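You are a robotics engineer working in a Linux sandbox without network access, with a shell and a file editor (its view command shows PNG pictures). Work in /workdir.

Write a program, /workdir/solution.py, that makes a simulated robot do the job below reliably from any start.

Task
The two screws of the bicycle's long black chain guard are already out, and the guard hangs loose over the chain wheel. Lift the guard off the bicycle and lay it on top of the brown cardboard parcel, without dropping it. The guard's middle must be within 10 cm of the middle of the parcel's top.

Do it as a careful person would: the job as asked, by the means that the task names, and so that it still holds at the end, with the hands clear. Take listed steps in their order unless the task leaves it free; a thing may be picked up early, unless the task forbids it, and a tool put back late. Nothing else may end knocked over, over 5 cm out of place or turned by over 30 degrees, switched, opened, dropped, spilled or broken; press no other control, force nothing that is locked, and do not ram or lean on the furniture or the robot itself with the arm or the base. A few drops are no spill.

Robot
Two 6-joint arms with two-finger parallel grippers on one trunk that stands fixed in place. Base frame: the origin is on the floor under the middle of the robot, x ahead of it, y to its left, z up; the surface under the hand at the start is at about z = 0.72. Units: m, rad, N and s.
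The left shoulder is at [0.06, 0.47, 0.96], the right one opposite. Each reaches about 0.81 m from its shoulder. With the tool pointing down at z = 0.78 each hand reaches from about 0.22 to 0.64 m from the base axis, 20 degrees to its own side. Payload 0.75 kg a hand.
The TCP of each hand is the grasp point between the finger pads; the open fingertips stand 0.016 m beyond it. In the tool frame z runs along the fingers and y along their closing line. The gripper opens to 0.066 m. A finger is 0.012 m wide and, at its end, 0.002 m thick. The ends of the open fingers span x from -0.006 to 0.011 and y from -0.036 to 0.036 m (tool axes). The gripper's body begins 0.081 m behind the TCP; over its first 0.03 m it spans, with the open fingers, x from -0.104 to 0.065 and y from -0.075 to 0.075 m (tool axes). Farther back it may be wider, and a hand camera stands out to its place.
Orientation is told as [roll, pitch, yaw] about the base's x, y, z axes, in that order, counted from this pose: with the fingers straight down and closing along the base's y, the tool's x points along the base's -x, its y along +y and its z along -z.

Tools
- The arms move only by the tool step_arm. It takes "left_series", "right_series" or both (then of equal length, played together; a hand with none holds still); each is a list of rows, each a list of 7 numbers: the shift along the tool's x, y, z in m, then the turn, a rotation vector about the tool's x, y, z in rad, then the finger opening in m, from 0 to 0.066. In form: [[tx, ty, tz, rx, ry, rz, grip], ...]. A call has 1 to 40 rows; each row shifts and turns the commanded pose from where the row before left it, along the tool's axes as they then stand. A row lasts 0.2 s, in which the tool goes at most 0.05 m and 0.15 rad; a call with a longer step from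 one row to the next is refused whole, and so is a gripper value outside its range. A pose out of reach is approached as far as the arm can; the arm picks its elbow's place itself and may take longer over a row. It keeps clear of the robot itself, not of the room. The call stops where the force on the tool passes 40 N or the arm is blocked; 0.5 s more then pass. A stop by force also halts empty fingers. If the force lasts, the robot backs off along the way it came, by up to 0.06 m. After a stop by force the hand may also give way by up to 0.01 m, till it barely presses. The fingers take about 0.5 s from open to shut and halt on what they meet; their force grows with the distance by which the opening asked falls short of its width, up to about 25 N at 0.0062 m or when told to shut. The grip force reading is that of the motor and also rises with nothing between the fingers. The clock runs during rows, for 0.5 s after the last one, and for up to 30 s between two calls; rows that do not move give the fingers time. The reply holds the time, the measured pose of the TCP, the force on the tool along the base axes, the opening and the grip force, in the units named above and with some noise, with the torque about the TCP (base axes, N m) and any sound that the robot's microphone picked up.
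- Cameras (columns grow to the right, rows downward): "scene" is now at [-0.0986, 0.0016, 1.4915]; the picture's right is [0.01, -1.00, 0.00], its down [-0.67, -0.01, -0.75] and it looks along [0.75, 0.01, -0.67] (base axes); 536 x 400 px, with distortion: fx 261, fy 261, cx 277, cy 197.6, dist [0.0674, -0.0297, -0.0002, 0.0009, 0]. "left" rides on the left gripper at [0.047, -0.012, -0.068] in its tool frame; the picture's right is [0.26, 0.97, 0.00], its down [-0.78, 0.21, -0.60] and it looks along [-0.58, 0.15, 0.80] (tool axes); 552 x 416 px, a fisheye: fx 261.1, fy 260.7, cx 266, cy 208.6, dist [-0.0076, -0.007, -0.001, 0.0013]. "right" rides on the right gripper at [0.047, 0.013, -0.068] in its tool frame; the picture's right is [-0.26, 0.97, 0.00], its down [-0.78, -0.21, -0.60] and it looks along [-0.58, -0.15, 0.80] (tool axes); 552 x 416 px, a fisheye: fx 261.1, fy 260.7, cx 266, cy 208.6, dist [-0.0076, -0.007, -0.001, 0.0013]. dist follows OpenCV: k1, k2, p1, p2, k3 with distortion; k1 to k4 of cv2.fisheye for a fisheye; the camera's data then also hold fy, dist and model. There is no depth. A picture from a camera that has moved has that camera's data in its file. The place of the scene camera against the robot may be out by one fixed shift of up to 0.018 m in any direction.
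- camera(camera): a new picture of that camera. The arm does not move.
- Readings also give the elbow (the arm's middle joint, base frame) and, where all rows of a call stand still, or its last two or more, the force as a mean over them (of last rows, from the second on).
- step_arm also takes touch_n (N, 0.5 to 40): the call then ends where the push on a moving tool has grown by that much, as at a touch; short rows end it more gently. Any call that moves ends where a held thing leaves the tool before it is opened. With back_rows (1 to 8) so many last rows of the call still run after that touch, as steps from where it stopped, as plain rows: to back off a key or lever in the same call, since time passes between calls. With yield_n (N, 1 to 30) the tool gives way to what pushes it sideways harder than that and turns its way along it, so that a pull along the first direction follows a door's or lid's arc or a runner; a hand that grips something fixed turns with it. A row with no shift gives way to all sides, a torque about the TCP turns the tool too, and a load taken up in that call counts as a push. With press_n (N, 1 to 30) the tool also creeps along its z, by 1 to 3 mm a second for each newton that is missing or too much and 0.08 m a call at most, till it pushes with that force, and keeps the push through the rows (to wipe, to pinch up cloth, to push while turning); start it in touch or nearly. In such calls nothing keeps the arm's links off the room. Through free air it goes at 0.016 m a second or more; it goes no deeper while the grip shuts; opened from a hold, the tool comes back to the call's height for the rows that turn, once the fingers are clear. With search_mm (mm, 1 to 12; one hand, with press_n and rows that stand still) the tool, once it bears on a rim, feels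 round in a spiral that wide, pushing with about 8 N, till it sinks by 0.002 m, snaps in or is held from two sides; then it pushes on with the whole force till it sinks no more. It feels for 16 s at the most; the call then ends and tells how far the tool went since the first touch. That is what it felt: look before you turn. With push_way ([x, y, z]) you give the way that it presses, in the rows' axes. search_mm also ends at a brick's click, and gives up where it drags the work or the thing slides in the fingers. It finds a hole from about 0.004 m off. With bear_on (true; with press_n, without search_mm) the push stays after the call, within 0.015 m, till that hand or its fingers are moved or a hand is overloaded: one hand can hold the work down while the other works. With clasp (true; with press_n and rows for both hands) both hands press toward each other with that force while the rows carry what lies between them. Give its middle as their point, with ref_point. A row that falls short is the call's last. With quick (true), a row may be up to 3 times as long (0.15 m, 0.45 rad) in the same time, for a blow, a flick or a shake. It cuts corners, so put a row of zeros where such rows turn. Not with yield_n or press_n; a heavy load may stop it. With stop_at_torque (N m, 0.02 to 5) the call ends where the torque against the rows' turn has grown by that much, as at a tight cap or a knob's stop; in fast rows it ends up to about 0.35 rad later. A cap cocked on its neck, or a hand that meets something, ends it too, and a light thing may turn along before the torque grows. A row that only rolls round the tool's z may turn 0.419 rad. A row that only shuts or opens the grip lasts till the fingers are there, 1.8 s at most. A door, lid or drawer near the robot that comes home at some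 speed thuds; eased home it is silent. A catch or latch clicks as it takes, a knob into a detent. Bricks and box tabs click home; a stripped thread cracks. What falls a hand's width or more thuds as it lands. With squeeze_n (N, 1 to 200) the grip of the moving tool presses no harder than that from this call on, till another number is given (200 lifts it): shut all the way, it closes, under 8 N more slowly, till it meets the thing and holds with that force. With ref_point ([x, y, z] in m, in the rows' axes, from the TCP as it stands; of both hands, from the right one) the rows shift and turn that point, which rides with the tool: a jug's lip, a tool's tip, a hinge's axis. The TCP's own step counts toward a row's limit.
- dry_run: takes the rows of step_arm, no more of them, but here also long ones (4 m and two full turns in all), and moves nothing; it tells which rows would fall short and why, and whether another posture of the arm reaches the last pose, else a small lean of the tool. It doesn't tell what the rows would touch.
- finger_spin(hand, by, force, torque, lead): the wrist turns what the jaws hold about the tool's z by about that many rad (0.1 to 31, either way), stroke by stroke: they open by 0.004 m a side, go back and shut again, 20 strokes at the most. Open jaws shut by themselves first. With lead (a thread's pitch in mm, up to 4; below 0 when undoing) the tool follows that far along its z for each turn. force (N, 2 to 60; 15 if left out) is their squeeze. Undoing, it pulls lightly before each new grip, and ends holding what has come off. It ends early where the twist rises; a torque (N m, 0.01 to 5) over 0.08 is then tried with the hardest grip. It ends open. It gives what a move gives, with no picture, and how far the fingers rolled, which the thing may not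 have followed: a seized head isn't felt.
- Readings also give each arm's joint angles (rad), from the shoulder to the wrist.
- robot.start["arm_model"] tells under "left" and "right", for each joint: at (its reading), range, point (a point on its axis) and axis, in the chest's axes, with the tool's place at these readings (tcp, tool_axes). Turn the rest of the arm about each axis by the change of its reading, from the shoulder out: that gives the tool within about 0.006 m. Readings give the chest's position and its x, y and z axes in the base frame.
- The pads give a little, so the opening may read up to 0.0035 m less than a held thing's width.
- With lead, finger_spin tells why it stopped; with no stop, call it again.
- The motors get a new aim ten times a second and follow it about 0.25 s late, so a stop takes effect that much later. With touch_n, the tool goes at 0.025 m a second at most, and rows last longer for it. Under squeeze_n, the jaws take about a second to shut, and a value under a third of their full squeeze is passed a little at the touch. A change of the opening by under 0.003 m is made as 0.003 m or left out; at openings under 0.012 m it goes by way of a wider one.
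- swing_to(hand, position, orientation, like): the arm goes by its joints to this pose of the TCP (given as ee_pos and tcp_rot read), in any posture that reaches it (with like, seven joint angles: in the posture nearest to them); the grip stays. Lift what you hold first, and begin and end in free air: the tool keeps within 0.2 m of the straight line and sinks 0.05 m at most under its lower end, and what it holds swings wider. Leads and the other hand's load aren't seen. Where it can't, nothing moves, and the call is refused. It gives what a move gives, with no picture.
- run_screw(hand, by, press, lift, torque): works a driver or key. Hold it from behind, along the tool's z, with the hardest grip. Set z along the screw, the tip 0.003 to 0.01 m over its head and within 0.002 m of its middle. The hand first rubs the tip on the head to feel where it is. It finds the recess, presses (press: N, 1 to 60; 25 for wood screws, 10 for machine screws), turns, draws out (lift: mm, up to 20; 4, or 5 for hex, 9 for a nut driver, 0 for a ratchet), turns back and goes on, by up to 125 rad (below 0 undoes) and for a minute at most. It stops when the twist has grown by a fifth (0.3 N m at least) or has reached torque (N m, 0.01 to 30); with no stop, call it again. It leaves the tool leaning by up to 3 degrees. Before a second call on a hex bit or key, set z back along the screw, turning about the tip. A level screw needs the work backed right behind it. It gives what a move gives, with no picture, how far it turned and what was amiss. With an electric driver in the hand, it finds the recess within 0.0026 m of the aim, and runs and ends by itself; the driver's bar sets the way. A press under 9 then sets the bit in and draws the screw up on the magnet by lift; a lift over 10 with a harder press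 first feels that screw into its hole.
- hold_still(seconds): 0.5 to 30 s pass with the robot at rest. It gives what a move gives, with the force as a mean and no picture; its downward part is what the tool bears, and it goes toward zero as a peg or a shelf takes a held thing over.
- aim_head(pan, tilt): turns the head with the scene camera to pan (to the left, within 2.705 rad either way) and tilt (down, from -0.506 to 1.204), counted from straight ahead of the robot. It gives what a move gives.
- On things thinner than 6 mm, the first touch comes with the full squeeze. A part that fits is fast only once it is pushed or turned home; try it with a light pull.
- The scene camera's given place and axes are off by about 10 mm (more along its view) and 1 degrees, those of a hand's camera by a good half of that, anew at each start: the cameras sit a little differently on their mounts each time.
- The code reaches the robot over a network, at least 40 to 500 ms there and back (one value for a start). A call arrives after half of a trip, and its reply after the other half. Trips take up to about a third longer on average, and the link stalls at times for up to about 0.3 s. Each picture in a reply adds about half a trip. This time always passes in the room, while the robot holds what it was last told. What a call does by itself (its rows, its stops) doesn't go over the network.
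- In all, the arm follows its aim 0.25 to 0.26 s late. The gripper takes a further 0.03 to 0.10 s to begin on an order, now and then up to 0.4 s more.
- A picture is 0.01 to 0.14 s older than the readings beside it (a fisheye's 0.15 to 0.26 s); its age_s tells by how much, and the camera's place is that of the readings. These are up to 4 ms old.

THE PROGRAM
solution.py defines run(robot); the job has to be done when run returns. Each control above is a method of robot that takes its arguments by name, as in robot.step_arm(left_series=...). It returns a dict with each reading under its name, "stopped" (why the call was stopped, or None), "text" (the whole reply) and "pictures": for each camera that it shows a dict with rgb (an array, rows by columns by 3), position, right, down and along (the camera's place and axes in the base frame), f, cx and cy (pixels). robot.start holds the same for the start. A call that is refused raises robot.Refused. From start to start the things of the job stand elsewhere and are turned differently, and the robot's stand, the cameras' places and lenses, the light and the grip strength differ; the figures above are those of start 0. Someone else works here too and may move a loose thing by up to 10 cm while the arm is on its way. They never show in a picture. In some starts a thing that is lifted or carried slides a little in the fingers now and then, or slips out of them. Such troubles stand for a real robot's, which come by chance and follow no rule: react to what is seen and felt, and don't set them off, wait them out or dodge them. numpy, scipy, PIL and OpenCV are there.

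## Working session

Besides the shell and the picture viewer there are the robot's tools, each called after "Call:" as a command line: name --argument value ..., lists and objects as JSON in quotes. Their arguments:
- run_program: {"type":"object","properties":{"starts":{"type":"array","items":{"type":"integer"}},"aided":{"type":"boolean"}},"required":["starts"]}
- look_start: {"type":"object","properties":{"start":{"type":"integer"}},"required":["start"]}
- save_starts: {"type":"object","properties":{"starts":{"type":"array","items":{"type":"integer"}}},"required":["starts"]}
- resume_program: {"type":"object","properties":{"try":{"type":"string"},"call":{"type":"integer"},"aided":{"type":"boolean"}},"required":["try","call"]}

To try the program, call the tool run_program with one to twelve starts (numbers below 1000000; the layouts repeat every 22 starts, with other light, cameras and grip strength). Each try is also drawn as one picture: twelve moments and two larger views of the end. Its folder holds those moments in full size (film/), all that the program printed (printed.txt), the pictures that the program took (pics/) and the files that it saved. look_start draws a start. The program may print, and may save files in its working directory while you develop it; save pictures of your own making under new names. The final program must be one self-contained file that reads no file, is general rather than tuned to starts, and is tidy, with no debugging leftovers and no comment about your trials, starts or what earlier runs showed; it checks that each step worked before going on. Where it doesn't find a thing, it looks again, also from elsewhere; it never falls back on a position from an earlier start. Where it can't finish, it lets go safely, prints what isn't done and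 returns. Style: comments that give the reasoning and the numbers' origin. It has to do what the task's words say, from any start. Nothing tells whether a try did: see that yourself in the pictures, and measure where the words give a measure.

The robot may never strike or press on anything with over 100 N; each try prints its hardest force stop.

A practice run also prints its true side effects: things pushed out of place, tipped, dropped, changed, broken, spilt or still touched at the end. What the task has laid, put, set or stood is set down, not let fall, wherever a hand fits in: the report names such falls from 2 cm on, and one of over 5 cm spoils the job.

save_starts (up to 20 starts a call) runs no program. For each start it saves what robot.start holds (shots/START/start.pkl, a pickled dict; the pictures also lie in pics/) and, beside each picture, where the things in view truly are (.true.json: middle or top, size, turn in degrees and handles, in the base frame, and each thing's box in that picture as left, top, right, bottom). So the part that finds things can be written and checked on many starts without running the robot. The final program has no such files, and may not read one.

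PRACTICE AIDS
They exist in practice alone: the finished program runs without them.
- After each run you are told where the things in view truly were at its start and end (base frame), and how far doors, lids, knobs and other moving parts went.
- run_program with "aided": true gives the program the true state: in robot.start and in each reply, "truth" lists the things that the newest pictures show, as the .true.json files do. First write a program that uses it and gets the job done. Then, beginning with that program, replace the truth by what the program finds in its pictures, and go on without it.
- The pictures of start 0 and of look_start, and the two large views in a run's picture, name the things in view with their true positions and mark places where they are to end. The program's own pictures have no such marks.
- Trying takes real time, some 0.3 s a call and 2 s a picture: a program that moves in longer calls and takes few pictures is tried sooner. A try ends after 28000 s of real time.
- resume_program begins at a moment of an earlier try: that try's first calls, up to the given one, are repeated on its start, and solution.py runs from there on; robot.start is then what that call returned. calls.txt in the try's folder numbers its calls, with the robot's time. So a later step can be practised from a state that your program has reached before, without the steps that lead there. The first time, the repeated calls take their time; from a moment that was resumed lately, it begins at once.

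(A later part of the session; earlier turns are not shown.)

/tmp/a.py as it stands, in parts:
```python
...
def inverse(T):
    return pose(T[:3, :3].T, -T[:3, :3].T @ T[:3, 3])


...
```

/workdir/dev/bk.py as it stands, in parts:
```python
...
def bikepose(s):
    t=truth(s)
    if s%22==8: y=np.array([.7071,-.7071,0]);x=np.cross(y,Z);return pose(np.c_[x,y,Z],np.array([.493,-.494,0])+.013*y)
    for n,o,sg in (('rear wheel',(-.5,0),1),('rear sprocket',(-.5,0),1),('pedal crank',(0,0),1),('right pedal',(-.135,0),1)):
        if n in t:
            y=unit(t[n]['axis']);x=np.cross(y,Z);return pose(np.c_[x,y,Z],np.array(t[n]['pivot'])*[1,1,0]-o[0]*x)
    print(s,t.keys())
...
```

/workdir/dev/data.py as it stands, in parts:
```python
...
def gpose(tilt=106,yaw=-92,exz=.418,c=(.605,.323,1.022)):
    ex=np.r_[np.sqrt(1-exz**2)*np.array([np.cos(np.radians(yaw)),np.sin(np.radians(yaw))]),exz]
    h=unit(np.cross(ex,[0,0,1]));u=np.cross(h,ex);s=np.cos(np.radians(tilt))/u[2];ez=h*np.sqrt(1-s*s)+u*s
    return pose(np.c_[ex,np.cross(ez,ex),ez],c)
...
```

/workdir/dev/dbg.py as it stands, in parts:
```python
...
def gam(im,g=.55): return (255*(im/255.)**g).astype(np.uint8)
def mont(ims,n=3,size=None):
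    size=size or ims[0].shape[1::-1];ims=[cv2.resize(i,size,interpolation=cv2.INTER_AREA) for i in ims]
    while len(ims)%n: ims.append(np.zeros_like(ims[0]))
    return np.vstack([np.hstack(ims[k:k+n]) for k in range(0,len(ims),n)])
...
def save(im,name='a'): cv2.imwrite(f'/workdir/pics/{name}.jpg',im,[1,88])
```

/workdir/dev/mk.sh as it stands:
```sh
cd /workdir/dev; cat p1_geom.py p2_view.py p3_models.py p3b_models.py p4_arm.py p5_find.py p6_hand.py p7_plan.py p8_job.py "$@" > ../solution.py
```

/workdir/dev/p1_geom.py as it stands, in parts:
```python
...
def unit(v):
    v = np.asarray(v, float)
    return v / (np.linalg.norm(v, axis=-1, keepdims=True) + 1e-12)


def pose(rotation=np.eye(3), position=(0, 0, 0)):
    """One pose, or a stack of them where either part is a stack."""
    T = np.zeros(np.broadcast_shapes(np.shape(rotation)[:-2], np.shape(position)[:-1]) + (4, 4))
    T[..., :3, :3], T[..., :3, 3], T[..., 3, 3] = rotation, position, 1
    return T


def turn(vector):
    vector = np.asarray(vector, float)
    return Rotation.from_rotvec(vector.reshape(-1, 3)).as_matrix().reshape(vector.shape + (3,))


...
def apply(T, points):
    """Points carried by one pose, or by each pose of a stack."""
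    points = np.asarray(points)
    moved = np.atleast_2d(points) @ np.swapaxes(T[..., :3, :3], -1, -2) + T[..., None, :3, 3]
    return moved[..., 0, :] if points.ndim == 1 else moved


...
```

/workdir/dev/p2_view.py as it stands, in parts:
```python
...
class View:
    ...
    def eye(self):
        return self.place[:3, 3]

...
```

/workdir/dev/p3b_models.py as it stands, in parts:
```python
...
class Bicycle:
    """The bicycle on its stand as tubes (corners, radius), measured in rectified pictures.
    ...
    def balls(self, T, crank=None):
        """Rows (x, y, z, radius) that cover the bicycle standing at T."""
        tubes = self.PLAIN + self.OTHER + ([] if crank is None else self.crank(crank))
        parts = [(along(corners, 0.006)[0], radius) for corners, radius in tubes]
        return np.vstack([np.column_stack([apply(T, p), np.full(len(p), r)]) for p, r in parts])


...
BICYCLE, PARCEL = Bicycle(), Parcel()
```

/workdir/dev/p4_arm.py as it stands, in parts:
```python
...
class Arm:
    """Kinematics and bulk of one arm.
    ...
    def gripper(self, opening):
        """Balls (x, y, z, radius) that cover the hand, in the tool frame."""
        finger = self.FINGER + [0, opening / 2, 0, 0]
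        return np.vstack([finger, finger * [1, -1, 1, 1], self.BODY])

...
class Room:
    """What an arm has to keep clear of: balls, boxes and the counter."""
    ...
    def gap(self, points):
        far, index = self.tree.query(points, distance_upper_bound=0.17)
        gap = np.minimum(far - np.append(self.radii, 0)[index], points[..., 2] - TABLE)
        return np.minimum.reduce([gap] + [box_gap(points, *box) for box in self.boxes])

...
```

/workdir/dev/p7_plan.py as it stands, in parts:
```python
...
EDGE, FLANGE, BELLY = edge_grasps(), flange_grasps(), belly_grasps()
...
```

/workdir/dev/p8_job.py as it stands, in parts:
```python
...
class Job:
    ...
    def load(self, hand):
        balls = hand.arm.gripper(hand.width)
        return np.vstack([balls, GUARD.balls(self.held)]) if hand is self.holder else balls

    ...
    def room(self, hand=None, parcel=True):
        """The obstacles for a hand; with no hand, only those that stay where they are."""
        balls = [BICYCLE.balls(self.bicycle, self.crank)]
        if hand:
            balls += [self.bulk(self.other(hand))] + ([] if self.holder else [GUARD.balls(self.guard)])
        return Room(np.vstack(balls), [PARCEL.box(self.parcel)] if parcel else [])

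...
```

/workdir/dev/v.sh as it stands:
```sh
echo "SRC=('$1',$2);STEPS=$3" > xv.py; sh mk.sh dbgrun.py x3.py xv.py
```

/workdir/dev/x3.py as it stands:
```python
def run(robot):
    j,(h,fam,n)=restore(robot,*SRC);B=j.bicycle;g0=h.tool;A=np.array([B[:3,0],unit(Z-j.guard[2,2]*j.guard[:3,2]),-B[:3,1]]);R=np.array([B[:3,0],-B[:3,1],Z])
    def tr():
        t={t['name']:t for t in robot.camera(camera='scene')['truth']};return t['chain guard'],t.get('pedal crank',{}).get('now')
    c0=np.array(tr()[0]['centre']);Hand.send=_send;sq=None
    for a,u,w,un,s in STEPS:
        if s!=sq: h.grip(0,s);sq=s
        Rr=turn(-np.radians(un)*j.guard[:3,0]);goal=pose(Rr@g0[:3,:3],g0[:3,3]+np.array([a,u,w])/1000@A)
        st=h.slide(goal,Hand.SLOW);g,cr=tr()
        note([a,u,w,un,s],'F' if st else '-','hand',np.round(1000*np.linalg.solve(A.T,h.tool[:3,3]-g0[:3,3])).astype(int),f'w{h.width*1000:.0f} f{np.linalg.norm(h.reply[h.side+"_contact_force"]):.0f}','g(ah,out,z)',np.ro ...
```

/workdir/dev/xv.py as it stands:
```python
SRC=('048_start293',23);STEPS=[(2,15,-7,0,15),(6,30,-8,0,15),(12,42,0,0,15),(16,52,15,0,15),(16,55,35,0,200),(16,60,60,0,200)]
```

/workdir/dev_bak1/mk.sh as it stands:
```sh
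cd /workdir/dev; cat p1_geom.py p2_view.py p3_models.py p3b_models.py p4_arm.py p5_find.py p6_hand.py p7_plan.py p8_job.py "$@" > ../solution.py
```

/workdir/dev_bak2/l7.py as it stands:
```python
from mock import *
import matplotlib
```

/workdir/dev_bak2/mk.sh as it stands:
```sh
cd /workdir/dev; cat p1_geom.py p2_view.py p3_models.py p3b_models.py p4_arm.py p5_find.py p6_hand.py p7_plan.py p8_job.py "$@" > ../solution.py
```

View /workdir/runs/048_start290/pics/011_left.png

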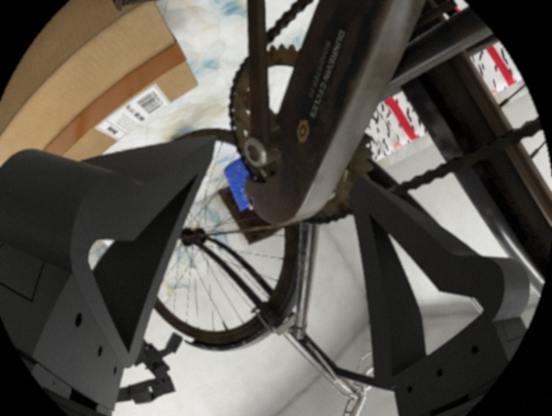

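View /workdir/runs/048_start290/pics/019_left.png

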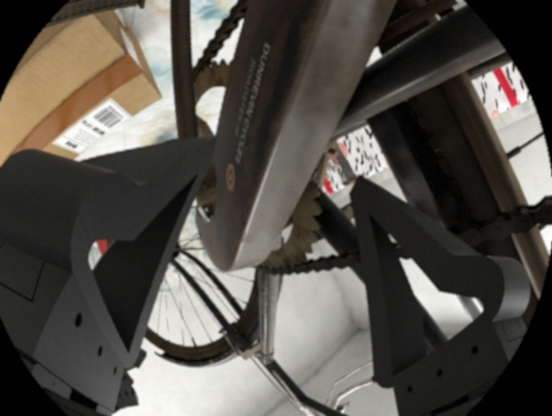

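```bash
cd /workdir/dev; cat bk.py; cat data.py; python3 - <<'E'
import json,glob
names={}
for f in glob.glob('/workdir/shots/*/pics/*.true.json')+glob.glob('/workdir/runs/*/pics/*.true.json'):
    d=json.load(open(f))
    d=d if isinstance(d,list) else d.get('things',d)
    for t in d:
        if any(k in t['name'] for k in('bracket','crank','chain','sprock')): names.setdefault(t['name'],[]).append((f,t))
for n,v in names.items(): print(n,len(v),v[0])
E
```

```text
from data import *
import json,sys
def truth(s):
    T={t['name']:t for c in ('left','right','scene') for t in json.load(open(f'../shots/{s}/pics/000_{c}.true.json'))['things']}
    return T
def bikepose(s):
    t=truth(s)
    if s%22==8: y=np.array([.7071,-.7071,0]);x=np.cross(y,Z);return pose(np.c_[x,y,Z],np.array([.493,-.494,0])+.013*y)
    for n,o,sg in (('rear wheel',(-.5,0),1),('rear sprocket',(-.5,0),1),('pedal crank',(0,0),1),('right pedal',(-.135,0),1)):
        if n in t:
            y=unit(t[n]['axis']);x=np.cross(y,Z);return pose(np.c_[x,y,Z],np.array(t[n]['pivot'])*[1,1,0]-o[0]*x)
    print(s,t.keys())
def ring(c,axis,r,a0=0,a1=360,n=24):
    axis=unit(axis);u=unit(np.cross(axis,Z));v=np.cross(u,axis);a=np.radians(np.linspace(a0,a1,n+1))[:,None]
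    return np.array(c)+r*(np.cos(a)*u+np.sin(a)*v)
def scene(s): return View(pickle.load(open(f'../shots/{s}/start.pkl','rb'))['pictures']['scene'])
if __name__=='__main__':
    ims=[]
    for s in (19,8,7,5):
        v=scene(s);B=bikepose(s);im=draw(v,[],s=1.6,mask=False)
        for x in np.arange(-.9,1.01,.1):
            P=v.project(apply(B,np.c_[np.full(20,x),np.zeros(20),np.linspace(.8,1.7,20)]))*1.6
            cv2.polylines(im,[np.int32(P)],False,(0,200,0) if abs(round(x*10))%5 else (0,0,255),1,cv2.LINE_AA)
        for z in np.arange(.8,1.71,.1):
            P=v.project(apply(B,np.c_[np.linspace(-.9,1,20),np.zeros(20),np.full(20,z)]))*1.6
            cv2.polylines(im,[np.int32(P)],False,(0,200,0) if abs(round(z*10))%5 else (0,0,255),1,cv2.LINE_AA)
        ims.append(im)
    save(mont(ims,2))
from dbg import *
globals().update(load('p1_geom.py','p2_view.py','p3_models.py','p3b_models.py','p4_arm.py','p5_find.py','p6_hand.py','p7_plan.py'))
from fing import mount
MOUNT={h:mount(h) for h in HANDS}
def gpose(tilt=106,yaw=-92,exz=.418,c=(.605,.323,1.022)):
    ex=np.r_[np.sqrt(1-exz**2)*np.array([np.cos(np.radians(yaw)),np.sin(np.radians(yaw))]),exz]
    h=unit(np.cross(ex,[0,0,1]));u=np.cross(h,ex);s=np.cos(np.radians(tilt))/u[2];ez=h*np.sqrt(1-s*s)+u*s
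    return pose(np.c_[ex,np.cross(ez,ex),ez],c)
def calib(start,h):
    v=View(pickle.load(open(f'../shots/{start}/start.pkl','rb'))['pictures'][h]);v.place=MOUNT[h]
    T,s=align(v,Fingers(.066),np.eye(4),[.005,.004,.005,.006,.006,.006],v.eye,swarm=800);return inverse(T)@MOUNT[h]
def handview(p,h,M,w=.066):
    v=View(p);tool=v.place@inverse(MOUNT[h]);v.place=tool@M;v.tool=tool
    for P in Fingers(w).hulls(): v.hide(apply(tool,P),5)
    return v
def pics(run): return [(c,p) for r in pickle.load(open(f'../runs/{run}/log.pkl','rb')) for c,p in r['pictures'].items()]
def runpic(run,name):
    import json,glob
    d=glob.glob(f'../runs/{run}*/pics')[0];j=json.load(open(f'{d}/{name}.json'));j['rgb']=cv2.imread(f'{d}/{name}.png')[...,::-1]
    if 'fx' in j: j['f']=j['fx']
    return j
chain guard 300 ('/workdir/shots/219/pics/000_scene.true.json', {'name': 'chain guard', 'centre': [0.555, 0.273, 1.022], 'size': [0.498, 0.111, 0.031], 'yaw': -92.0, 'tilt': 106, 'foot_top_z': [0.865, 1.178], 'box': [163, 125, 305, 170]})
rear guard bracket 270 ('/workdir/shots/219/pics/000_scene.true.json', {'name': 'rear guard bracket', 'centre': [0.549, 0.387, 1.11], 'moves': 'turns', 'axis': [0.0, -1.0, 0.0], 'pivot': [0.547, 0.379, 1.127], 'now': 0.0, 'shut_open': [0.0, 0.0], 'box': [185, 122, 192, 137]})
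rear sprocket 270 ('/workdir/shots/219/pics/000_scene.true.json', {'name': 'rear sprocket', 'centre': [0.565, 0.647, 1.112], 'moves': 'turns', 'axis': [1.0, 0.0, 0.0], 'pivot': [0.612, 0.647, 1.112], 'now': -2.3, 'shut_open': [0.0, 360.0], 'box': [100, 109, 125, 132]})
upper bell crank 54 ('/workdir/shots/256/pics/000_scene.true.json', {'name': 'upper bell crank', 'centre': [0.59, -0.375, 1.423], 'moves': 'turns', 'axis': [-1.0, 0.0, 0.0], 'pivot': [0.59, -0.367, 1.423], 'now': -0.0, 'shut_open': [-3.0, 15.0], 'box': [485, -20, 493, -11]})
front guard bracket 15 ('/workdir/shots/8/pics/000_scene.true.json', {'name': 'front guard bracket', 'centre': [0.395, -0.534, 1.087], 'moves': 'turns', 'axis': [-0.71, -0.71, 0.0], 'pivot': [0.39, -0.524, 1.086], 'now': -0.0, 'shut_open': [0.0, 0.0]})
pedal crank 45 ('/workdir/shots/8/pics/000_scene.true.json', {'name': 'pedal crank', 'centre': [0.493, -0.494, 1.058], 'handles': [[0.387, -0.407, 0.88]], 'moves': 'turns', 'axis': [0.71, -0.71, 0.0], 'pivot': [0.502, -0.503, 1.058], 'now': -54.6, 'shut_open': [0.0, 360.0], 'box': [242, 103, 294, 210]})
```

```bash
cd /workdir/dev; cat dbg.py | head -40; cat > n1.py <<'E'
from bk import *
import glob,json,re
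out=[]
for f in glob.glob('../runs/*/pics/*_left.json')+glob.glob('../runs/*/pics/*_right.json'):
    s=int(re.findall(r'start(\d+)',f)[0])%22
    if s==8: continue
    try: j=json.load(open(f))
    except: continue
    B=BP.setdefault(s,bikepose(s)) if 'BP' in globals() else None
    if B is None: BP={};B=BP.setdefault(s,bikepose(s))
    p=apply(inverse(B),np.array(j['position']));a=B[:3,:3].T@j['along'];d=np.array([.1,-.06,1.09])-p
    if np.linalg.norm(d)<.3 and unit(d)@a>.6 and p[0]>-.02: out.append((np.linalg.norm(d).round(2),f[8:-5],p.round(2).tolist()))
for o in sorted(out)[:40]: print(o)
E
python3 n1.py
```

```text
import pickle,cv2,numpy as np
def load(*parts):
    ns={}
    for p in parts: exec(compile(open('/workdir/dev/'+p).read(),p,'exec'),ns)
    return ns
def gam(im,g=.55): return (255*(im/255.)**g).astype(np.uint8)
def mont(ims,n=3,size=None):
    size=size or ims[0].shape[1::-1];ims=[cv2.resize(i,size,interpolation=cv2.INTER_AREA) for i in ims]
    while len(ims)%n: ims.append(np.zeros_like(ims[0]))
    return np.vstack([np.hstack(ims[k:k+n]) for k in range(0,len(ims),n)])
def draw(view,sets,s=1,text='',crop=None,mask=True):
    im=gam(np.asarray(view.lens['rgb'])[...,::-1]).copy()
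    if mask: im[view.usable==0]=im[view.usable==0]//2+np.uint8([60,0,0])
    im=cv2.resize(im,None,fx=s,fy=s,interpolation=cv2.INTER_CUBIC)
    for P,c in sets:
        for u in (view.project(P)+.5)*s-.5:
            if abs(u).max()<5000: cv2.circle(im,(int(u[0]*8),int(u[1]*8)),5,c,-1,cv2.LINE_AA,3)
    if crop is not None:
        c,w,h=crop;im=cv2.getRectSubPix(im,(int(w*s),int(h*s)),tuple(map(float,np.array(c)*s)))
    cv2.putText(im,text,(4,16),0,.5,(0,0,0),3);cv2.putText(im,text,(4,16),0,.5,(0,255,255),1)
    return im
def save(im,name='a'): cv2.imwrite(f'/workdir/pics/{name}.jpg',im,[1,88])
(np.float64(0.13), '027_start12/pics/005_right', [0.13, -0.19, 1.09])
(np.float64(0.13), '027_start12/pics/017_right', [0.2, -0.13, 1.05])
(np.float64(0.13), '027_start12/pics/055_right', [0.13, -0.19, 1.09])
(np.float64(0.13), '027_start12/pics/067_right', [0.19, -0.13, 1.05])
(np.float64(0.14), '027_start12/pics/009_right', [0.17, -0.14, 1.17])
(np.float64(0.14), '027_start12/pics/013_right', [0.13, -0.12, 1.21])
(np.float64(0.14), '027_start12/pics/059_right', [0.17, -0.14, 1.18])
(np.float64(0.14), '027_start12/pics/063_right', [0.13, -0.12, 1.21])
(np.float64(0.14), '029_start12/pics/045_right', [0.08, -0.11, 0.96])
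(np.float64(0.15), '015_start12/pics/005_right', [0.22, -0.08, 1.0])
(np.float64(0.15), '015_start12/pics/009_right', [0.22, -0.05, 1.0])
(np.float64(0.15), '015_start12/pics/012_right', [0.24, -0.02, 1.05])
(np.float64(0.15), '015_start12/pics/031_right', [0.24, -0.02, 1.06])
(np.float64(0.15), '015_start12/pics/035_right', [0.24, -0.02, 1.06])
(np.float64(0.15), '015_start12/pics/039_right', [0.24, -0.02, 1.06])
(np.float64(0.15), '015_start12/pics/043_right', [0.24, -0.02, 1.06])
(np.float64(0.15), '015_start12/pics/047_right', [0.24, -0.02, 1.06])
(np.float64(0.15), '015_start12/pics/051_right', [0.24, -0.02, 1.06])
(np.float64(0.15), '015_start12/pics/055_right', [0.24, -0.02, 1.06])
(np.float64(0.15), '029_start12/pics/023_right', [0.08, -0.11, 0.95])
(np.float64(0.15), '029_start12/pics/032_right', [0.22, -0.04, 1.17])
(np.float64(0.15), '029_start12/pics/054_right', [0.22, -0.04, 1.17])
(np.float64(0.19), '008_start5/pics/008_right', [0.24, -0.17, 1.16])
(np.float64(0.19), '008_start5/pics/011_right', [0.23, -0.08, 1.23])
(np.float64(0.22), '008_start5/pics/004_right', [0.19, -0.26, 1.05])
(np.float64(0.22), '008_start5/pics/015_right', [0.13, -0.11, 1.3])
(np.float64(0.22), '035_start141/pics/041_left', [0.09, -0.27, 1.01])
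(np.float64(0.23), '008_start5/pics/020_right', [0.04, -0.16, 1.29])
(np.float64(0.24), '035_start135/pics/038_left', [0.08, -0.28, 1.0])
(np.float64(0.24), '039_start283/pics/071_right', [0.19, -0.26, 0.99])
(np.float64(0.26), '008_start5/pics/024_right', [0.0, -0.24, 1.26])
(np.float64(0.26), '022_start39/pics/069_right', [0.29, -0.22, 1.0])
(np.float64(0.28), '042_start290/pics/070_left', [0.0, -0.3, 1.21])
(np.float64(0.29), '042_start290/pics/043_left', [0.0, -0.3, 1.21])
(np.float64(0.29), '042_start290/pics/075_left', [-0.01, -0.3, 1.21])
(np.float64(0.29), '042_start290/pics/101_left', [-0.01, -0.3, 1.21])
(np.float64(0.29), '042_start290/pics/107_left', [-0.01, -0.3, 1.21])
(np.float64(0.3), '039_start278/pics/040_left', [-0.01, -0.33, 1.16])
```

```bash
cd /workdir/dev; python3 - <<'E'
from dbg import *
L=['027_start12/pics/005_right','027_start12/pics/017_right','027_start12/pics/009_right','027_start12/pics/013_right','015_start12/pics/005_right','029_start12/pics/032_right']
ims=[cv2.resize(gam(cv2.imread(f'../runs/{l}.png'),.5)[40:340,80:480],None,fx=1.3,fy=1.3,interpolation=cv2.INTER_CUBIC) for l in L]
save(mont(ims,3))
E
```

```text
(no output)
```

View /workdir/pics/a.jpg

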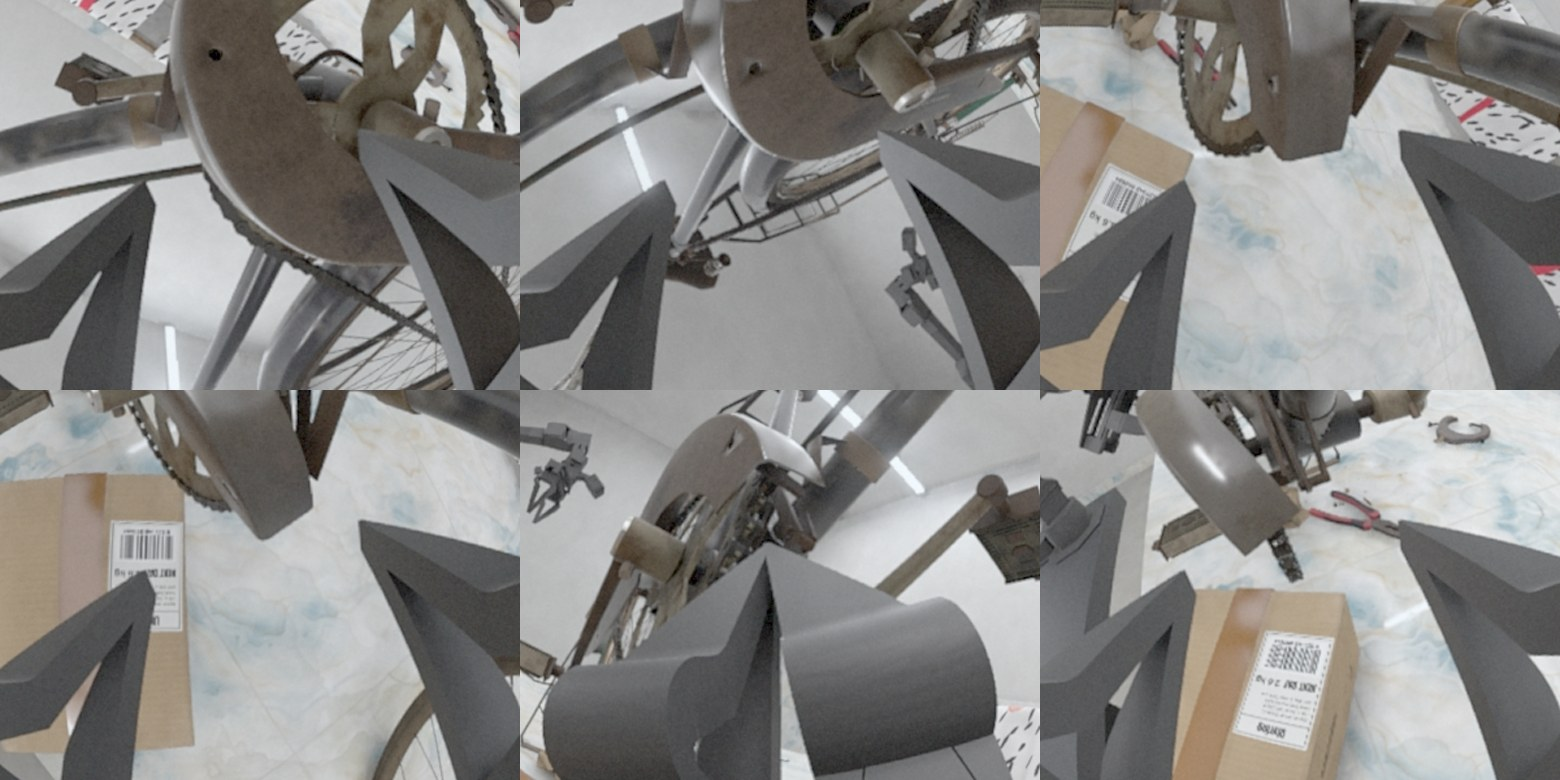

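```bash
cd /workdir/dev; cat > n2.py <<'E'
from data import *
B=np.eye(4);G=Bicycle.HANGING;room=Room(BICYCLE.balls(B,Bicycle.PEDAL));arm=Arm('left')
A=np.array([X,unit(Z-G[2,2]*G[:3,2]),-Y])
leans=np.arange(-60,57,4)
for lean in (-32,-12,12,36,52):
    n=len(leans)+list(leans).index(lean);g0=G@EDGE.tools[n];print('lean',lean)
    for a,u,w in ((0,0,0),(2,15,0),(5,30,0),(10,42,6),(14,50,18),(16,55,35),(16,60,60)):
        o=[]
        for un in (0,5,10,15,20,25):
            T=pose(turn(-np.radians(un)*G[:3,0])@g0[:3,:3],g0[:3,3]+np.array([a,u,w])/1000@A);L=arm.gripper(.034)
            o.append(int(1000*(room.gap(apply(T,L[:,:3]))-L[:,3]).min()))
        print('  ',(a,u,w),o)
E
python3 n2.py
```

```text
lean -32
   (0, 0, 0) [11, 9, 7, 2, -2, -6]
   (2, 15, 0) [12, 9, 6, 4, 0, -4]
   (5, 30, 0) [13, 9, 6, 2, 0, -3]
   (10, 42, 6) [19, 17, 15, 13, 9, 6]
   (14, 50, 18) [32, 30, 28, 26, 24, 21]
   (16, 55, 35) [49, 48, 46, 44, 42, 40]
   (16, 60, 60) [74, 74, 72, 71, 69, 67]
lean -12
   (0, 0, 0) [9, 8, 6, 2, -3, -7]
   (2, 15, 0) [12, 10, 7, 4, 0, -6]
   (5, 30, 0) [15, 11, 6, 2, 0, -4]
   (10, 42, 6) [20, 18, 15, 13, 9, 5]
   (14, 50, 18) [32, 31, 29, 26, 24, 21]
   (16, 55, 35) [49, 48, 47, 45, 42, 40]
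   (16, 60, 60) [74, 74, 73, 71, 69, 66]
lean 12
   (0, 0, 0) [5, 4, 3, -4, -11, -17]
   (2, 15, 0) [8, 7, 6, 4, 0, -6]
   (5, 30, 0) [13, 11, 7, 3, 0, -2]
   (10, 42, 6) [21, 18, 16, 12, 8, 4]
   (14, 50, 18) [32, 31, 29, 27, 24, 19]
   (16, 55, 35) [49, 48, 47, 45, 42, 38]
   (16, 60, 60) [74, 74, 73, 71, 69, 65]
lean 36
   (0, 0, 0) [2, 1, 0, -6, -12, -14]
   (2, 15, 0) [6, 5, 2, -5, -13, -21]
   (5, 30, 0) [11, 10, 9, 3, -3, -9]
   (10, 42, 6) [20, 18, 15, 11, 8, 4]
   (14, 50, 18) [32, 31, 29, 26, 22, 18]
   (16, 55, 35) [48, 48, 47, 44, 41, 37]
   (16, 60, 60) [73, 73, 73, 71, 67, 62]
lean 52
   (0, 0, 0) [0, 0, -1, -2, -3, -3]
   (2, 15, 0) [5, 4, 3, 0, -2, -4]
   (5, 30, 0) [10, 9, 4, -2, -8, -13]
   (10, 42, 6) [19, 18, 13, 6, 0, -5]
   (14, 50, 18) [31, 30, 28, 22, 15, 9]
   (16, 55, 35) [47, 47, 46, 41, 34, 28]
   (16, 60, 60) [73, 72, 72, 68, 61, 55]
```

```bash
cd /workdir/dev; sh v.sh 048_start293 23 "[(1,12,-3,6,15),(4,28,-3,10,15),(9,42,3,12,15),(14,50,15,15,15),(16,55,35,15,200),(16,60,60,15,200)]"
```

```text
(no output)
```

Call:
resume_program --try "048_start293" --call 23 --aided true

```text
start 293: the program ran to its end; ended at 83 s after 17 calls; force stops 3, the hardest at 40 N; side effects: chain guard is still touched; picture: runs/054_start293/film.png
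truly, at the start (base frame, m): chain guard middle [0.624, 0.162, 1.022], turned -47.0 degrees; parcel middle [0.685, -0.166, 0.795], turned -137.0 degrees; bicycle stand middle [0.411, 0.453, 0.887], turned to -0.0 degrees (shut 0.0, open 72.0); brown rag middle [0.467, 0.345, 0.735], its own corners [[0.486, 0.395, 0.721], [0.418, 0.438, 0.72], [0.439, 0.34, 0.721], [0.545, 0.351, 0.722]], 25% lying open; short screw middle [0.585, 0.376, 0.724], turned -15.0 degrees; stand catch middle [0.317, 0.432, 1.092], turned to -0.0 degrees (shut 0.0, open 90.0); pliers handle middle [0.637, 0.335, 0.729], turned to -0.0 degrees (shut -13.0, open 22.0); combination pliers middle [0.651, 0.36, 0.728], turned -45.0 degrees; rear sprocket middle [0.366, 0.433, 1.112], turned to -2.3 degrees (shut 0.0, open 360.0); rear wheel middle [0.399, 0.466, 1.112], turned to 0.0 degrees (shut 0.0, open 360.0); right pedal middle [0.552, 0.102, 0.942], turned to 0.0 degrees (shut 0.0, open 360.0)
truly, at the end (base frame, m): chain guard middle [0.585, 0.114, 1.072], turned -45.0 degrees; parcel middle [0.685, -0.166, 0.795], turned -137.0 degrees; rear brake stirrup middle [0.649, 0.213, 1.053], slid to -0.0 (shut 0.0, open 0.004); pedal crank middle [0.744, 0.103, 1.058], turned to -11.8 degrees (shut 0.0, open 360.0); right pedal middle [0.569, 0.085, 0.919], turned to 0.0 degrees (shut 0.0, open 360.0); long brake rod middle [0.865, -0.033, 1.269], slid to -0.0 (shut -0.001, open 0.005); bicycle middle [0.592, 0.273, 1.34], turned -45.0 degrees; left pedal middle [0.936, 0.139, 1.198], turned to 0.0 degrees (shut 0.0, open 360.0); rear sprocket middle [0.366, 0.432, 1.112], turned to -28.3 degrees (shut 0.0, open 360.0); rear wheel middle [0.399, 0.466, 1.112], turned to 0.0 degrees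 (shut 0.0, open 360.0)
truly, parts that move: bicycle stand turns from 0 (shut) to 72 (open) degrees: -0 at the start, -0 to -0 on the way, -0 at the end; stand catch turns from 0 (shut) to 90 (open) degrees: -0 at the start, -0 to -0 on the way, -0 at the end; pliers handle turns from -13 (shut) to 22 (open) degrees: -0 at the start, -0 to -0 on the way, -0 at the end; rear sprocket turns from 0 (shut) to 360 (open) degrees: -2.3 at the start, -28.3 to -2.3 on the way, -28.3 at the end; rear wheel turns from 0 (shut) to 360 (open) degrees: 0 at the start, 0 to 0 on the way, 0 at the end; right pedal turns from 0 (shut) to 360 (open) degrees: 0 at the start, 0 to 0 on the way, 0 at the end; rear brake stirrup slides from 0 (shut) to 4 (open) mm: -0 at the start, -0 to -0 on the way, -0 at the end; pedal crank turns from 0 (shut) to 360 (open) degrees: -1 at the start, -11.8 to -1 on the way, -11.8 at the end
```

```bash
cd /workdir/dev; cat ../runs/054*/dbg.txt; sed -i "s/048_start293',23/048_start290',20/" xv.py;  sh mk.sh dbgrun.py x3.py xv.py
```

```text
#0 grip
[1, 12, -3, 6, 15] - hand [2 2 1] w39 f11 g(ah,out,z) [1 1 0] -47.0 106 [0.865, 1.178] -1.5
[4, 28, -3, 10, 15] - hand [ 4 12  3] w35 f35 g(ah,out,z) [-1 -1  5] -48.0 110 [0.876, 1.178] -3.7
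[9, 42, 3, 12, 15] F hand [ 4 13  7] w34 f9 g(ah,out,z) [-1 -1  5] -49.0 114 [0.877, 1.177] -9.7
[14, 50, 15, 15, 15] - hand [14 32 14] w32 f34 g(ah,out,z) [ 4  7 25] -48.0 117 [0.913, 1.181] -11.8
[16, 55, 35, 15, 200] - hand [19 48 41] w31 f15 g(ah,out,z) [ 9 38 40] -45.0 119 [0.925, 1.198] -11.8
[16, 60, 60, 15, 200] - hand [16 59 62] w31 f12 g(ah,out,z) [ 7 61 50] -45.0 119 [0.934, 1.21] -11.8
```

Call:
resume_program --try "048_start290" --call 20 --aided true

```text
start 290: the program ran to its end; ended at 65 s after 18 calls; force stops 3, the hardest at 40 N; side effects: chain guard is still touched; picture: runs/055_start290/film.png
truly, at the start (base frame, m): chain guard middle [0.605, 0.123, 1.022], turned -92.0 degrees; parcel middle [0.456, -0.118, 0.795], turned 30.0 degrees; stand catch middle [0.58, 0.531, 1.092], turned to -0.0 degrees (shut 0.0, open 90.0); rear sprocket middle [0.615, 0.497, 1.112], turned to -2.3 degrees (shut 0.0, open 360.0); rear wheel middle [0.662, 0.497, 1.112], turned to 0.0 degrees (shut 0.0, open 360.0); front wheel middle [0.622, -0.621, 1.063], turned to -0.6 degrees (shut 0.0, open 360.0); rear guard bracket middle [0.599, 0.237, 1.11], turned to 0.0 degrees (shut 0.0, open 0.0); front brake stirrup middle [0.639, -0.448, 1.407], slid to -0.0 (shut 0.0, open 0.004)
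truly, at the end (base frame, m): chain guard middle [0.555, 0.097, 1.065], turned -100.0 degrees; parcel middle [0.456, -0.118, 0.795], turned 30.0 degrees; pedal crank middle [0.649, -0.003, 1.058], turned to -2.1 degrees (shut 0.0, open 360.0); rear brake stirrup middle [0.659, 0.142, 1.053], slid to -0.0 (shut 0.0, open 0.004); rear guard bracket middle [0.599, 0.237, 1.11], turned to -0.0 degrees (shut 0.0, open 0.0); lower bell crank middle [0.638, -0.066, 1.101], turned to -0.0 degrees (shut -1.0, open 5.0); right pedal middle [0.512, 0.129, 0.939], turned to 0.0 degrees (shut 0.0, open 360.0); front guard bracket middle [0.608, -0.1, 1.087], turned to 0.0 degrees (shut 0.0, open 0.0); long brake rod middle [0.639, -0.185, 1.269], slid to -0.0 (shut -0.001, open 0.005); bicycle middle [0.662, 0.224, 1.34], turned -90.0 degrees; left pedal middle [0.811, -0.135, 1.177], turned to 0.0 degrees (shut 0.0, open 360.0); front wheel middle [0.621, -0.621, 1.062], turned to -0.6 degrees (shut 0.0, open 360.0); front brake stirrup middle [0.638, -0.448, 1.406], slid to -0.0 (shut 0.0, open 0.004); rear sprocket middle [0.615, 0.497, 1.112], turned to -5.1 degrees (shut 0.0, open 360.0); rear wheel middle [0.662, 0.497, 1.112], turned to 0.0 degrees (shut 0.0, open 360.0)
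truly, parts that move: stand catch turns from 0 (shut) to 90 (open) degrees: -0 at the start, -0 to -0 on the way, -0 at the end; rear sprocket turns from 0 (shut) to 360 (open) degrees: -2.3 at the start, -5.1 to -2.3 on the way, -5.1 at the end; rear wheel turns from 0 (shut) to 360 (open) degrees: 0 at the start, 0 to 0 on the way, 0 at the end; front wheel turns from 0 (shut) to 360 (open) degrees: -0.6 at the start, -0.6 to -0.6 on the way, -0.6 at the end; rear guard bracket turns from 0 (shut) to 0 (open) degrees: 0 at the start, 0 to 0 on the way, -0 at the end; front brake stirrup slides from 0 (shut) to 4 (open) mm: -0 at the start, -0 to -0 on the way, -0 at the end; rear brake stirrup slides from 0 (shut) to 4 (open) mm: -0 at the start, -0 to -0 on the way, -0 at the end; pedal crank turns from 0 (shut) to 360 (open) degrees: -1 at the start, -2.1 to -1 on the way, -2.1 at the end
```

```bash
cd /workdir/dev; cat ../runs/055*/dbg.txt
```

```text
#0 grip
[1, 12, -3, 6, 15] - hand [3 4 0] w44 f17 g(ah,out,z) [ 0 -1  0] -92.0 106 [0.865, 1.178] -1.7
[4, 28, -3, 10, 15] - hand [ 5 13  4] w36 f1 g(ah,out,z) [ 1  0 -2] -92.0 105 [0.86, 1.181] -2.1
[9, 42, 3, 12, 15] - hand [12 34  8] w32 f16 g(ah,out,z) [ 6  1 19] -94.0 112 [0.893, 1.189] -2.1
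[14, 50, 15, 15, 15] - hand [13 42 13] w29 f11 g(ah,out,z) [22  0 24] -98.0 118 [0.858, 1.233] -2.1
[16, 55, 35, 15, 200] - hand [14 52 33] w29 f34 g(ah,out,z) [23 21 34] -99.0 118 [0.869, 1.243] -2.1
[16, 60, 60, 15, 200] - hand [17 62 60] w29 f31 g(ah,out,z) [26 50 43] -100.0 118 [0.879, 1.252] -2.1
```

```bash
cd /workdir/dev; cat > n3.py <<'E'
from data import *
from scipy.optimize import minimize_scalar
box=np.array([[x,y,z] for x in(-.249,.249) for y in(-.0555,.0555) for z in(-.0155,.0155)])
def P(d,yaw,tilt,foot,top):
    c=np.array([-.126,-.057,1.022])+np.array([d[0],-d[1],d[2]])/1000
    f=lambda e:gpose(tilt,yaw,e,c)
    e=minimize_scalar(lambda e:(np.ptp(apply(f(e),box)[:,2])-(top-foot))**2,bounds=(.1,.6),method='bounded').x
    return f(e)
S=[('hang',(0,0,0),-2,106,.865,1.178),('053',(6,1,23),-4,116,.906,1.185),('054a',(-1,-1,5),-4,114,.877,1.177),('054b',(4,7,25),-3,117,.913,1.181),('049a',(-2,-1,18),-5,120,.904,1.175),('049b',(4,8,37),-4,122,.932,1.186),('049c',(8,25,45),-1,122,.937,1.197),('050a',(-1,-1,1),-4,113,.87,1.177),('050b',(0,10,31),-4,130,.932,1.174),('052a',(4,1,12),0,99,.879,1.189),('052b',(10,2,25),-1,103,.9,1.193),('052c',(9,2,27),-5,118,.906,1.192),('055',(6,1,19),-4,112,.893,1.189)]
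pts={'noseRim':[.249,-.0555,-.0145],'noseBelly':[.2166,-.0555,.0155],'rim30':[.234,0,-.0145],'rim60':[.1935,.0406,-.0145],'rim90':[.138,.0555,-.0145],'corner':[.094,-.0204,.0155],'notch':[.124,.006,.0155]}
print(list(pts))
for n,*a in S:
    T=P(*a);print(n.ljust(5),f'{np.degrees(np.arcsin(T[2,0])):.0f}',*[str(np.round(1000*(apply(T,np.array(p))-[0,0,1.058])).astype(int)).replace(' ',',').replace(',,',',').replace(',,',',').replace('[,','[').ljust(14) for p in pts.values()])
E
python3 n3.py
```

```text
['noseRim', 'noseBelly', 'rim30', 'rim60', 'rim90', 'corner', 'notch']
hang  25 [121,-35,24]   [95,-63,2]     [85,-51,66]    [32,-61,84]    [-25,-64,74]   [-31,-69,-19]  [-14,-77,17]  
053   20 [130,-37,34]   [103,-61,10]   [97,-60,75]    [46,-76,94]    [-11,-79,87]   [-24,-69,-4]   [-5,-83,28]   
054a  23 [121,-36,27]   [95,-61,2]     [86,-58,67]    [33,-72,84]    [-23,-75,75]   [-31,-68,-17]  [-14,-81,16]  
054b  19 [129,-38,30]   [101,-63,6]    [97,-63,72]    [47,-80,92]    [-10,-84,86]   [-25,-73,-4]   [-5,-87,27]   
049a  20 [122,-36,28]   [95,-59,3]     [90,-63,68]    [39,-80,87]    [-18,-83,80]   [-31,-67,-11]  [-12,-83,21]  
049b  17 [129,-40,39]   [102,-63,14]   [99,-68,79]    [49,-87,99]    [-8,-92,94]    [-25,-73,5]    [-4,-90,35]   
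049c  18 [131,-43,51]   [105,-68,25]   [102,-74,90]   [52,-96,109]   [-4,-103,104]  [-21,-85,14]   [1,-100,44]   
050a  24 [120,-36,27]   [94,-62,2]     [84,-58,66]    [31,-71,83]    [-25,-74,73]   [-32,-68,-20]  [-15,-80,15]  
050b  17 [124,-36,37]   [98,-57,8]     [96,-72,72]    [46,-96,89]    [-11,-102,83]  [-29,-72,-2]   [-7,-91,25]   
052a  24 [126,-34,31]   [99,-64,13]    [90,-44,75]    [37,-51,95]    [-20,-53,85]   [-27,-70,-6]   [-10,-74,30]  
052b  22 [134,-36,35]   [106,-64,17]   [100,-49,80]   [47,-58,101]   [-9,-60,94]    [-20,-71,2]    [-2,-77,37]   
052c  21 [132,-40,44]   [105,-64,18]   [98,-65,83]    [46,-81,101]   [-11,-84,93]   [-21,-71,2]    [-3,-85,34]   
055   23 [129,-40,37]   [102,-65,13]   [94,-60,78]    [42,-73,97]    [-15,-75,88]   [-24,-71,-4]   [-7,-83,30]   
```

```bash
cd /workdir/dev; cat p5_find.py; cat l7.py; cat ../runs/047_start337/dbg.txt
```

```text
# ---------------------------------------------------------------- finding things

def standing(xs, ys, yaws, T=np.eye(4)):
    """All poses that T takes when it is turned about the vertical and shifted over a grid."""
    x, y, yaw = (grid.ravel() for grid in np.meshgrid(xs, ys, yaws))
    return pose(about(Z, yaw), np.column_stack([x, y, 0 * x])) @ T


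def upright(T, height):
    """T set level at this height."""
    return pose(turn(np.arctan2(T[1, 0], T[0, 0]) * Z), [*T[:2, 3], height])


def leaders(poses, merits, count, apart):
    """The best poses, leaving out those within `apart` (m) of a better one."""
    marks, merits, best = apply(poses, np.array([[-0.2, 0, 0], [0.2, 0, 0]])), merits.copy(), []
    for _ in range(count):
        i = merits.argmax()
        best.append(poses[i])
        merits[np.linalg.norm(marks - marks[i], axis=-1).max(1) < apart] = -np.inf
    return best


def sampled(view, chart, poses, points):
    """Mean of a chart over a model's points, for each of many poses."""
    return np.concatenate([chart[view.cell(view.project(apply(part, points)))].mean(1)
                           for part in np.array_split(poses, len(poses) // 4000 + 1)])


def dark_streaks(view, width):
    """1 where the picture is much darker than its surroundings within `width` px."""
    disc = cv2.getStructuringElement(cv2.MORPH_ELLIPSE, (width, width))
    around = cv2.morphologyEx(view.grey, cv2.MORPH_CLOSE, disc)
    return np.clip(3 * (1 - view.grey / (around + 0.05)) - 0.9, 0, 1) * (view.grey < 0.45)


def find_bicycle(view, last=None):
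    """The bicycle's pose, from its dark tubes and tyres; `last` unless another fits far better."""
    still = 0 if last is None else align(view, BICYCLE, last, [0.005] * 3 + [0.01] * 3, Bicycle.CRANK, (3, 2), 400)[1]
    if still > 0.55:
        return last
    streaks = dark_streaks(view, 27)
    chart = np.where(view.usable, cv2.GaussianBlur(streaks, (0, 0), 5), 0.15)
    poses = standing(np.arange(0.3, 1.1, 0.04), np.arange(-0.9, 0.9, 0.03), np.radians(np.arange(-170, -9, 4)))
    # The guard's side has to face the robot; seen end on, the bicycle would fit any one streak.
    poses = poses[(unit(poses[:, :2, 3] - view.eye[:2]) * poses[:, :2, 1]).sum(1) > 0.3]
    fits = [align(view, BICYCLE, T, [0.03, 0.03, 0.012, 0.015, 0.015, 0.05], Bicycle.CRANK, swarm=1200)
            for T in leaders(poses, sampled(view, chart, poses, BICYCLE.spine), 4, 0.08)]
    T, support = max(fits, key=lambda fit: fit[1])
    if support < max(0.42, 1.4 * still):
        return last
    # It stands level; a tilt in the fit is the camera's, so only the crank's place is kept.
    return upright(pose(T[:3, :3], apply(T, Bicycle.CRANK)), 0)


def find_parcel(view):
    """The pose of the parcel's top: the box that covers most cardboard and least counter."""
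    count, _, boxes, middles = cv2.connectedComponentsWithStats((view.cardboard > 0.5).astype(np.uint8))
    worth = (view.cardboard - (1 - view.cardboard) * np.clip((view.grey - 0.4) * 5, 0, 1)) * view.usable
    worth = np.ascontiguousarray(worth[::2, ::2], np.float32)

    def cover(corners):
        mask = np.zeros(worth.shape, np.uint8)
        cv2.fillConvexPoly(mask, cv2.convexHull(np.int32(np.clip(corners, -999, 999) * 4)), 1, shift=3)
        return cv2.mean(worth, mask)[0] * cv2.countNonZero(mask)

    best, most = None, 0
    for blob in 1 + np.argsort(-boxes[1:, 4])[:2]:
        ray = view.rays(middles[blob])[0]
        if ray[2] > -0.2:
            continue
        x, y, _ = view.eye + ray * (TABLE + 0.7 * Parcel.HEIGHT - view.eye[2]) / ray[2]
        near = np.arange(-0.1, 0.101, 0.02)
        poses = standing(x + near, y + near, np.radians(np.arange(0, 180, 12)),
                         pose(position=(TABLE + Parcel.HEIGHT) * Z))
        merits = [cover(corners) for corners in view.project(apply(poses, PARCEL.corners))]
        if max(merits) > most:
            best, most = poses[np.argmax(merits)], max(merits)
    if best is None:
        return None
    T, support = align(view, PARCEL, best, [0.015, 0.015, 0.005, 0.015, 0.015, 0.1], swarm=1000)
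    return upright(T, TABLE + Parcel.HEIGHT) if support > 0.45 else None


def known_dark(view, bicycle, before=None):
    """1 where the bicycle is, or where an earlier picture already showed something dark."""
    known = np.zeros(view.grey.shape, np.uint8)
    for u, v in view.project(BICYCLE.balls(bicycle)[:, :3]):
        cv2.circle(known, (int(u), int(v)), 5, 1, -1)
    if before is None:
        return known
    # The head only turns between pictures, so any likely distance maps one onto the other.
    rays = view.rays(np.indices(known.shape)[::-1].reshape(2, -1).T)
    cells = before.cell(before.project(view.eye + 0.85 * rays))
    dark = cv2.dilate(dark_streaks(before, 45) * (1 - before.cardboard), np.ones((5, 5))) > 0.3
    return np.where(before.usable[cells], dark[cells], known.ravel()).reshape(known.shape)


def find_crank(view, bicycle, last):
    """The crank's angle: where a dark arm and pedal show that the frame does not account for."""
    chart = cv2.GaussianBlur(dark_streaks(view, 27), (0, 0), 2)
    chart[(known_dark(view, bicycle) > 0) | (view.usable == 0)] = 0.3
    turns = np.radians(np.arange(-90, 91, 3))
    merits = [sum(sampled(view, chart, bicycle[None], along(corners, 0.01)[0][-10:])[0]
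                  for corners, _ in BICYCLE.crank(last + by)) for by in turns]
    return last + turns[np.argmax(merits - 0.15 * np.abs(turns))]


def find_guard(view, bicycle, parcel, last, before):
    """The guard on the bicycle, about where it last was, or lying anywhere: (score, pose).

    The score adds darkness and edges, up to 1 each; other things get some 1.2 at best.
    """
    T, support = align(view, LIT_GUARD, bicycle @ Bicycle.HANGING, [0.012] * 3 + [0.04, 0.03, 0.03], swarm=1200)
    if support > 0.62:
        return 2, T
    # Its glossy hollow side looks grey, so off the cardboard a little darkness is enough.
    dark = cv2.GaussianBlur(np.minimum(dark_streaks(view, 45) * (3 - 2 * view.cardboard), 1), (0, 0), 1.5)
    known = known_dark(view, bicycle, before)
    inside = np.where(view.usable, np.where(known, 0.4 * dark, dark), 0.3)
    outside = dark * view.usable * (1 - known)
    fringe = np.vstack([GUARD.sheet[::12, 0] + 0.02 * GUARD.sheet[::12, 2] * [1, 1, 0],
                        GUARD.bend[::12, 0] + 0.025 * GUARD.bend[::12, 2]])
    fringe = fringe[[cv2.pointPolygonTest(GUARD.plate, tuple(p[:2]), True) < -0.01 for p in fringe]]

    def merit(poses):
        """Dark within the outline and none just outside it; and not in or behind the parcel."""
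        sight = apply(poses, GUARD.inside[::8])[:, :, None]
        sight = sight + np.arange(0, 0.3, 0.05)[:, None] * unit(view.eye - sight)
        hidden = (box_gap(sight, *PARCEL.box(parcel)) < -0.025).any(2).mean(1)
        return sampled(view, inside, poses, GUARD.inside[::2]) - 0.7 * sampled(view, outside, poses, fringe) - hidden

    # Height, and (roll, pitch): face up, face down or on its flange on the counter; leaning on
    # something; or on the parcel, where face up it rests like a roof.
    rests = ((0.02, [(0, 0), (180, 0), (-90, 0)]), (0.09, product((0, 180), (-25, 0, 25))),
             (Parcel.HEIGHT + 0.012, [(20, 0), (180, 0)]))
    spots, starts = standing(np.arange(0.16, 1, 0.015), np.arange(-0.9, 0.9, 0.015), [0]), []
    for height, attitudes in rests:
        places = shifted(spots, (TABLE + height) * Z)
        places = places[np.argsort(-sampled(view, inside, places, 0.01 * np.eye(3)))[:300]]
        for attitude in attitudes:
            tilted = pose(Rotation.from_euler("xy", attitude, degrees=True).as_matrix()) @ pose(position=-Guard.WEIGHT)
            poses = (places[:, None] @ standing([0], [0], np.radians(np.arange(0, 360, 5)), tilted)).reshape(-1, 4, 4)
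            poses = poses[np.argsort(-sampled(view, inside, poses, GUARD.inside[::4]))[:2000]]
            starts += leaders(poses, merit(poses), 2, 0.1)
    starts = np.array(starts)
    starts = list(starts[np.argsort(-merit(starts))[:12]]) + ([] if last is None else [last])
    fits = [align(view, GUARD, T, [0.012] * 3 + [0.2, 0.1, 0.06], swarm=1000) for T in starts]
    scores = merit(np.array([T for T, _ in fits])) + [support for _, support in fits]
    return scores.max(), fits[scores.argmax()][0]
from pl import *
for n in map(int,sys.argv[1:]):
    rb=Robot(n);job=ns['Job'](rb);job.survey();h=job.hands[0];load=job.load(h);B=bikepose(n);true=Room(BICYCLE.balls(B));true.boxes=[]
    print(n,'err',np.round(1000*(apply(inverse(B),apply(job.bicycle,[-.47,-.1,.9]))-[-.47,-.1,.9])))
    q=h.arm.solve(job.guard@ns['EDGE'].looks[0,58])
    for use in (0,):
        t=time.time()
        way,p=job.route(h,q);g=true.clearance(h.arm,way,load);T=h.arm.links(way)[0][:,:3,3];run=np.cumsum(np.linalg.norm(np.diff(T,axis=0),axis=1))
        print(use,f'{time.time()-t:.0f}s',len(way),[int(1000*g[1:][(run>a)&(run<=b)].min()) for a,b in zip([0,.02,.04,.08,.12,.2,.3],[.02,.04,.08,.12,.2,.3,9])])
[0] survey [ 602  183 1030] [ 668 -148] s2.00 z-0.30 cr221
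pick left E 53 [4.1 4.7 4.8 5.7 5.9]
SETBACK there is no free way for the arm
[1] survey [ 600  185 1029] [ 667 -145] s2.00 z-0.29 cr221
pick left E 53 [4.1 4.7 4.8 5.6 5.9]
SETBACK there is no free way for the arm
[2] survey [ 601  185 1029] [ 667 -145] s2.00 z-0.29 cr221
pick left E 53 [4.1 4.7 4.8 5.6 5.9]
SETBACK there is no free way for the arm
```

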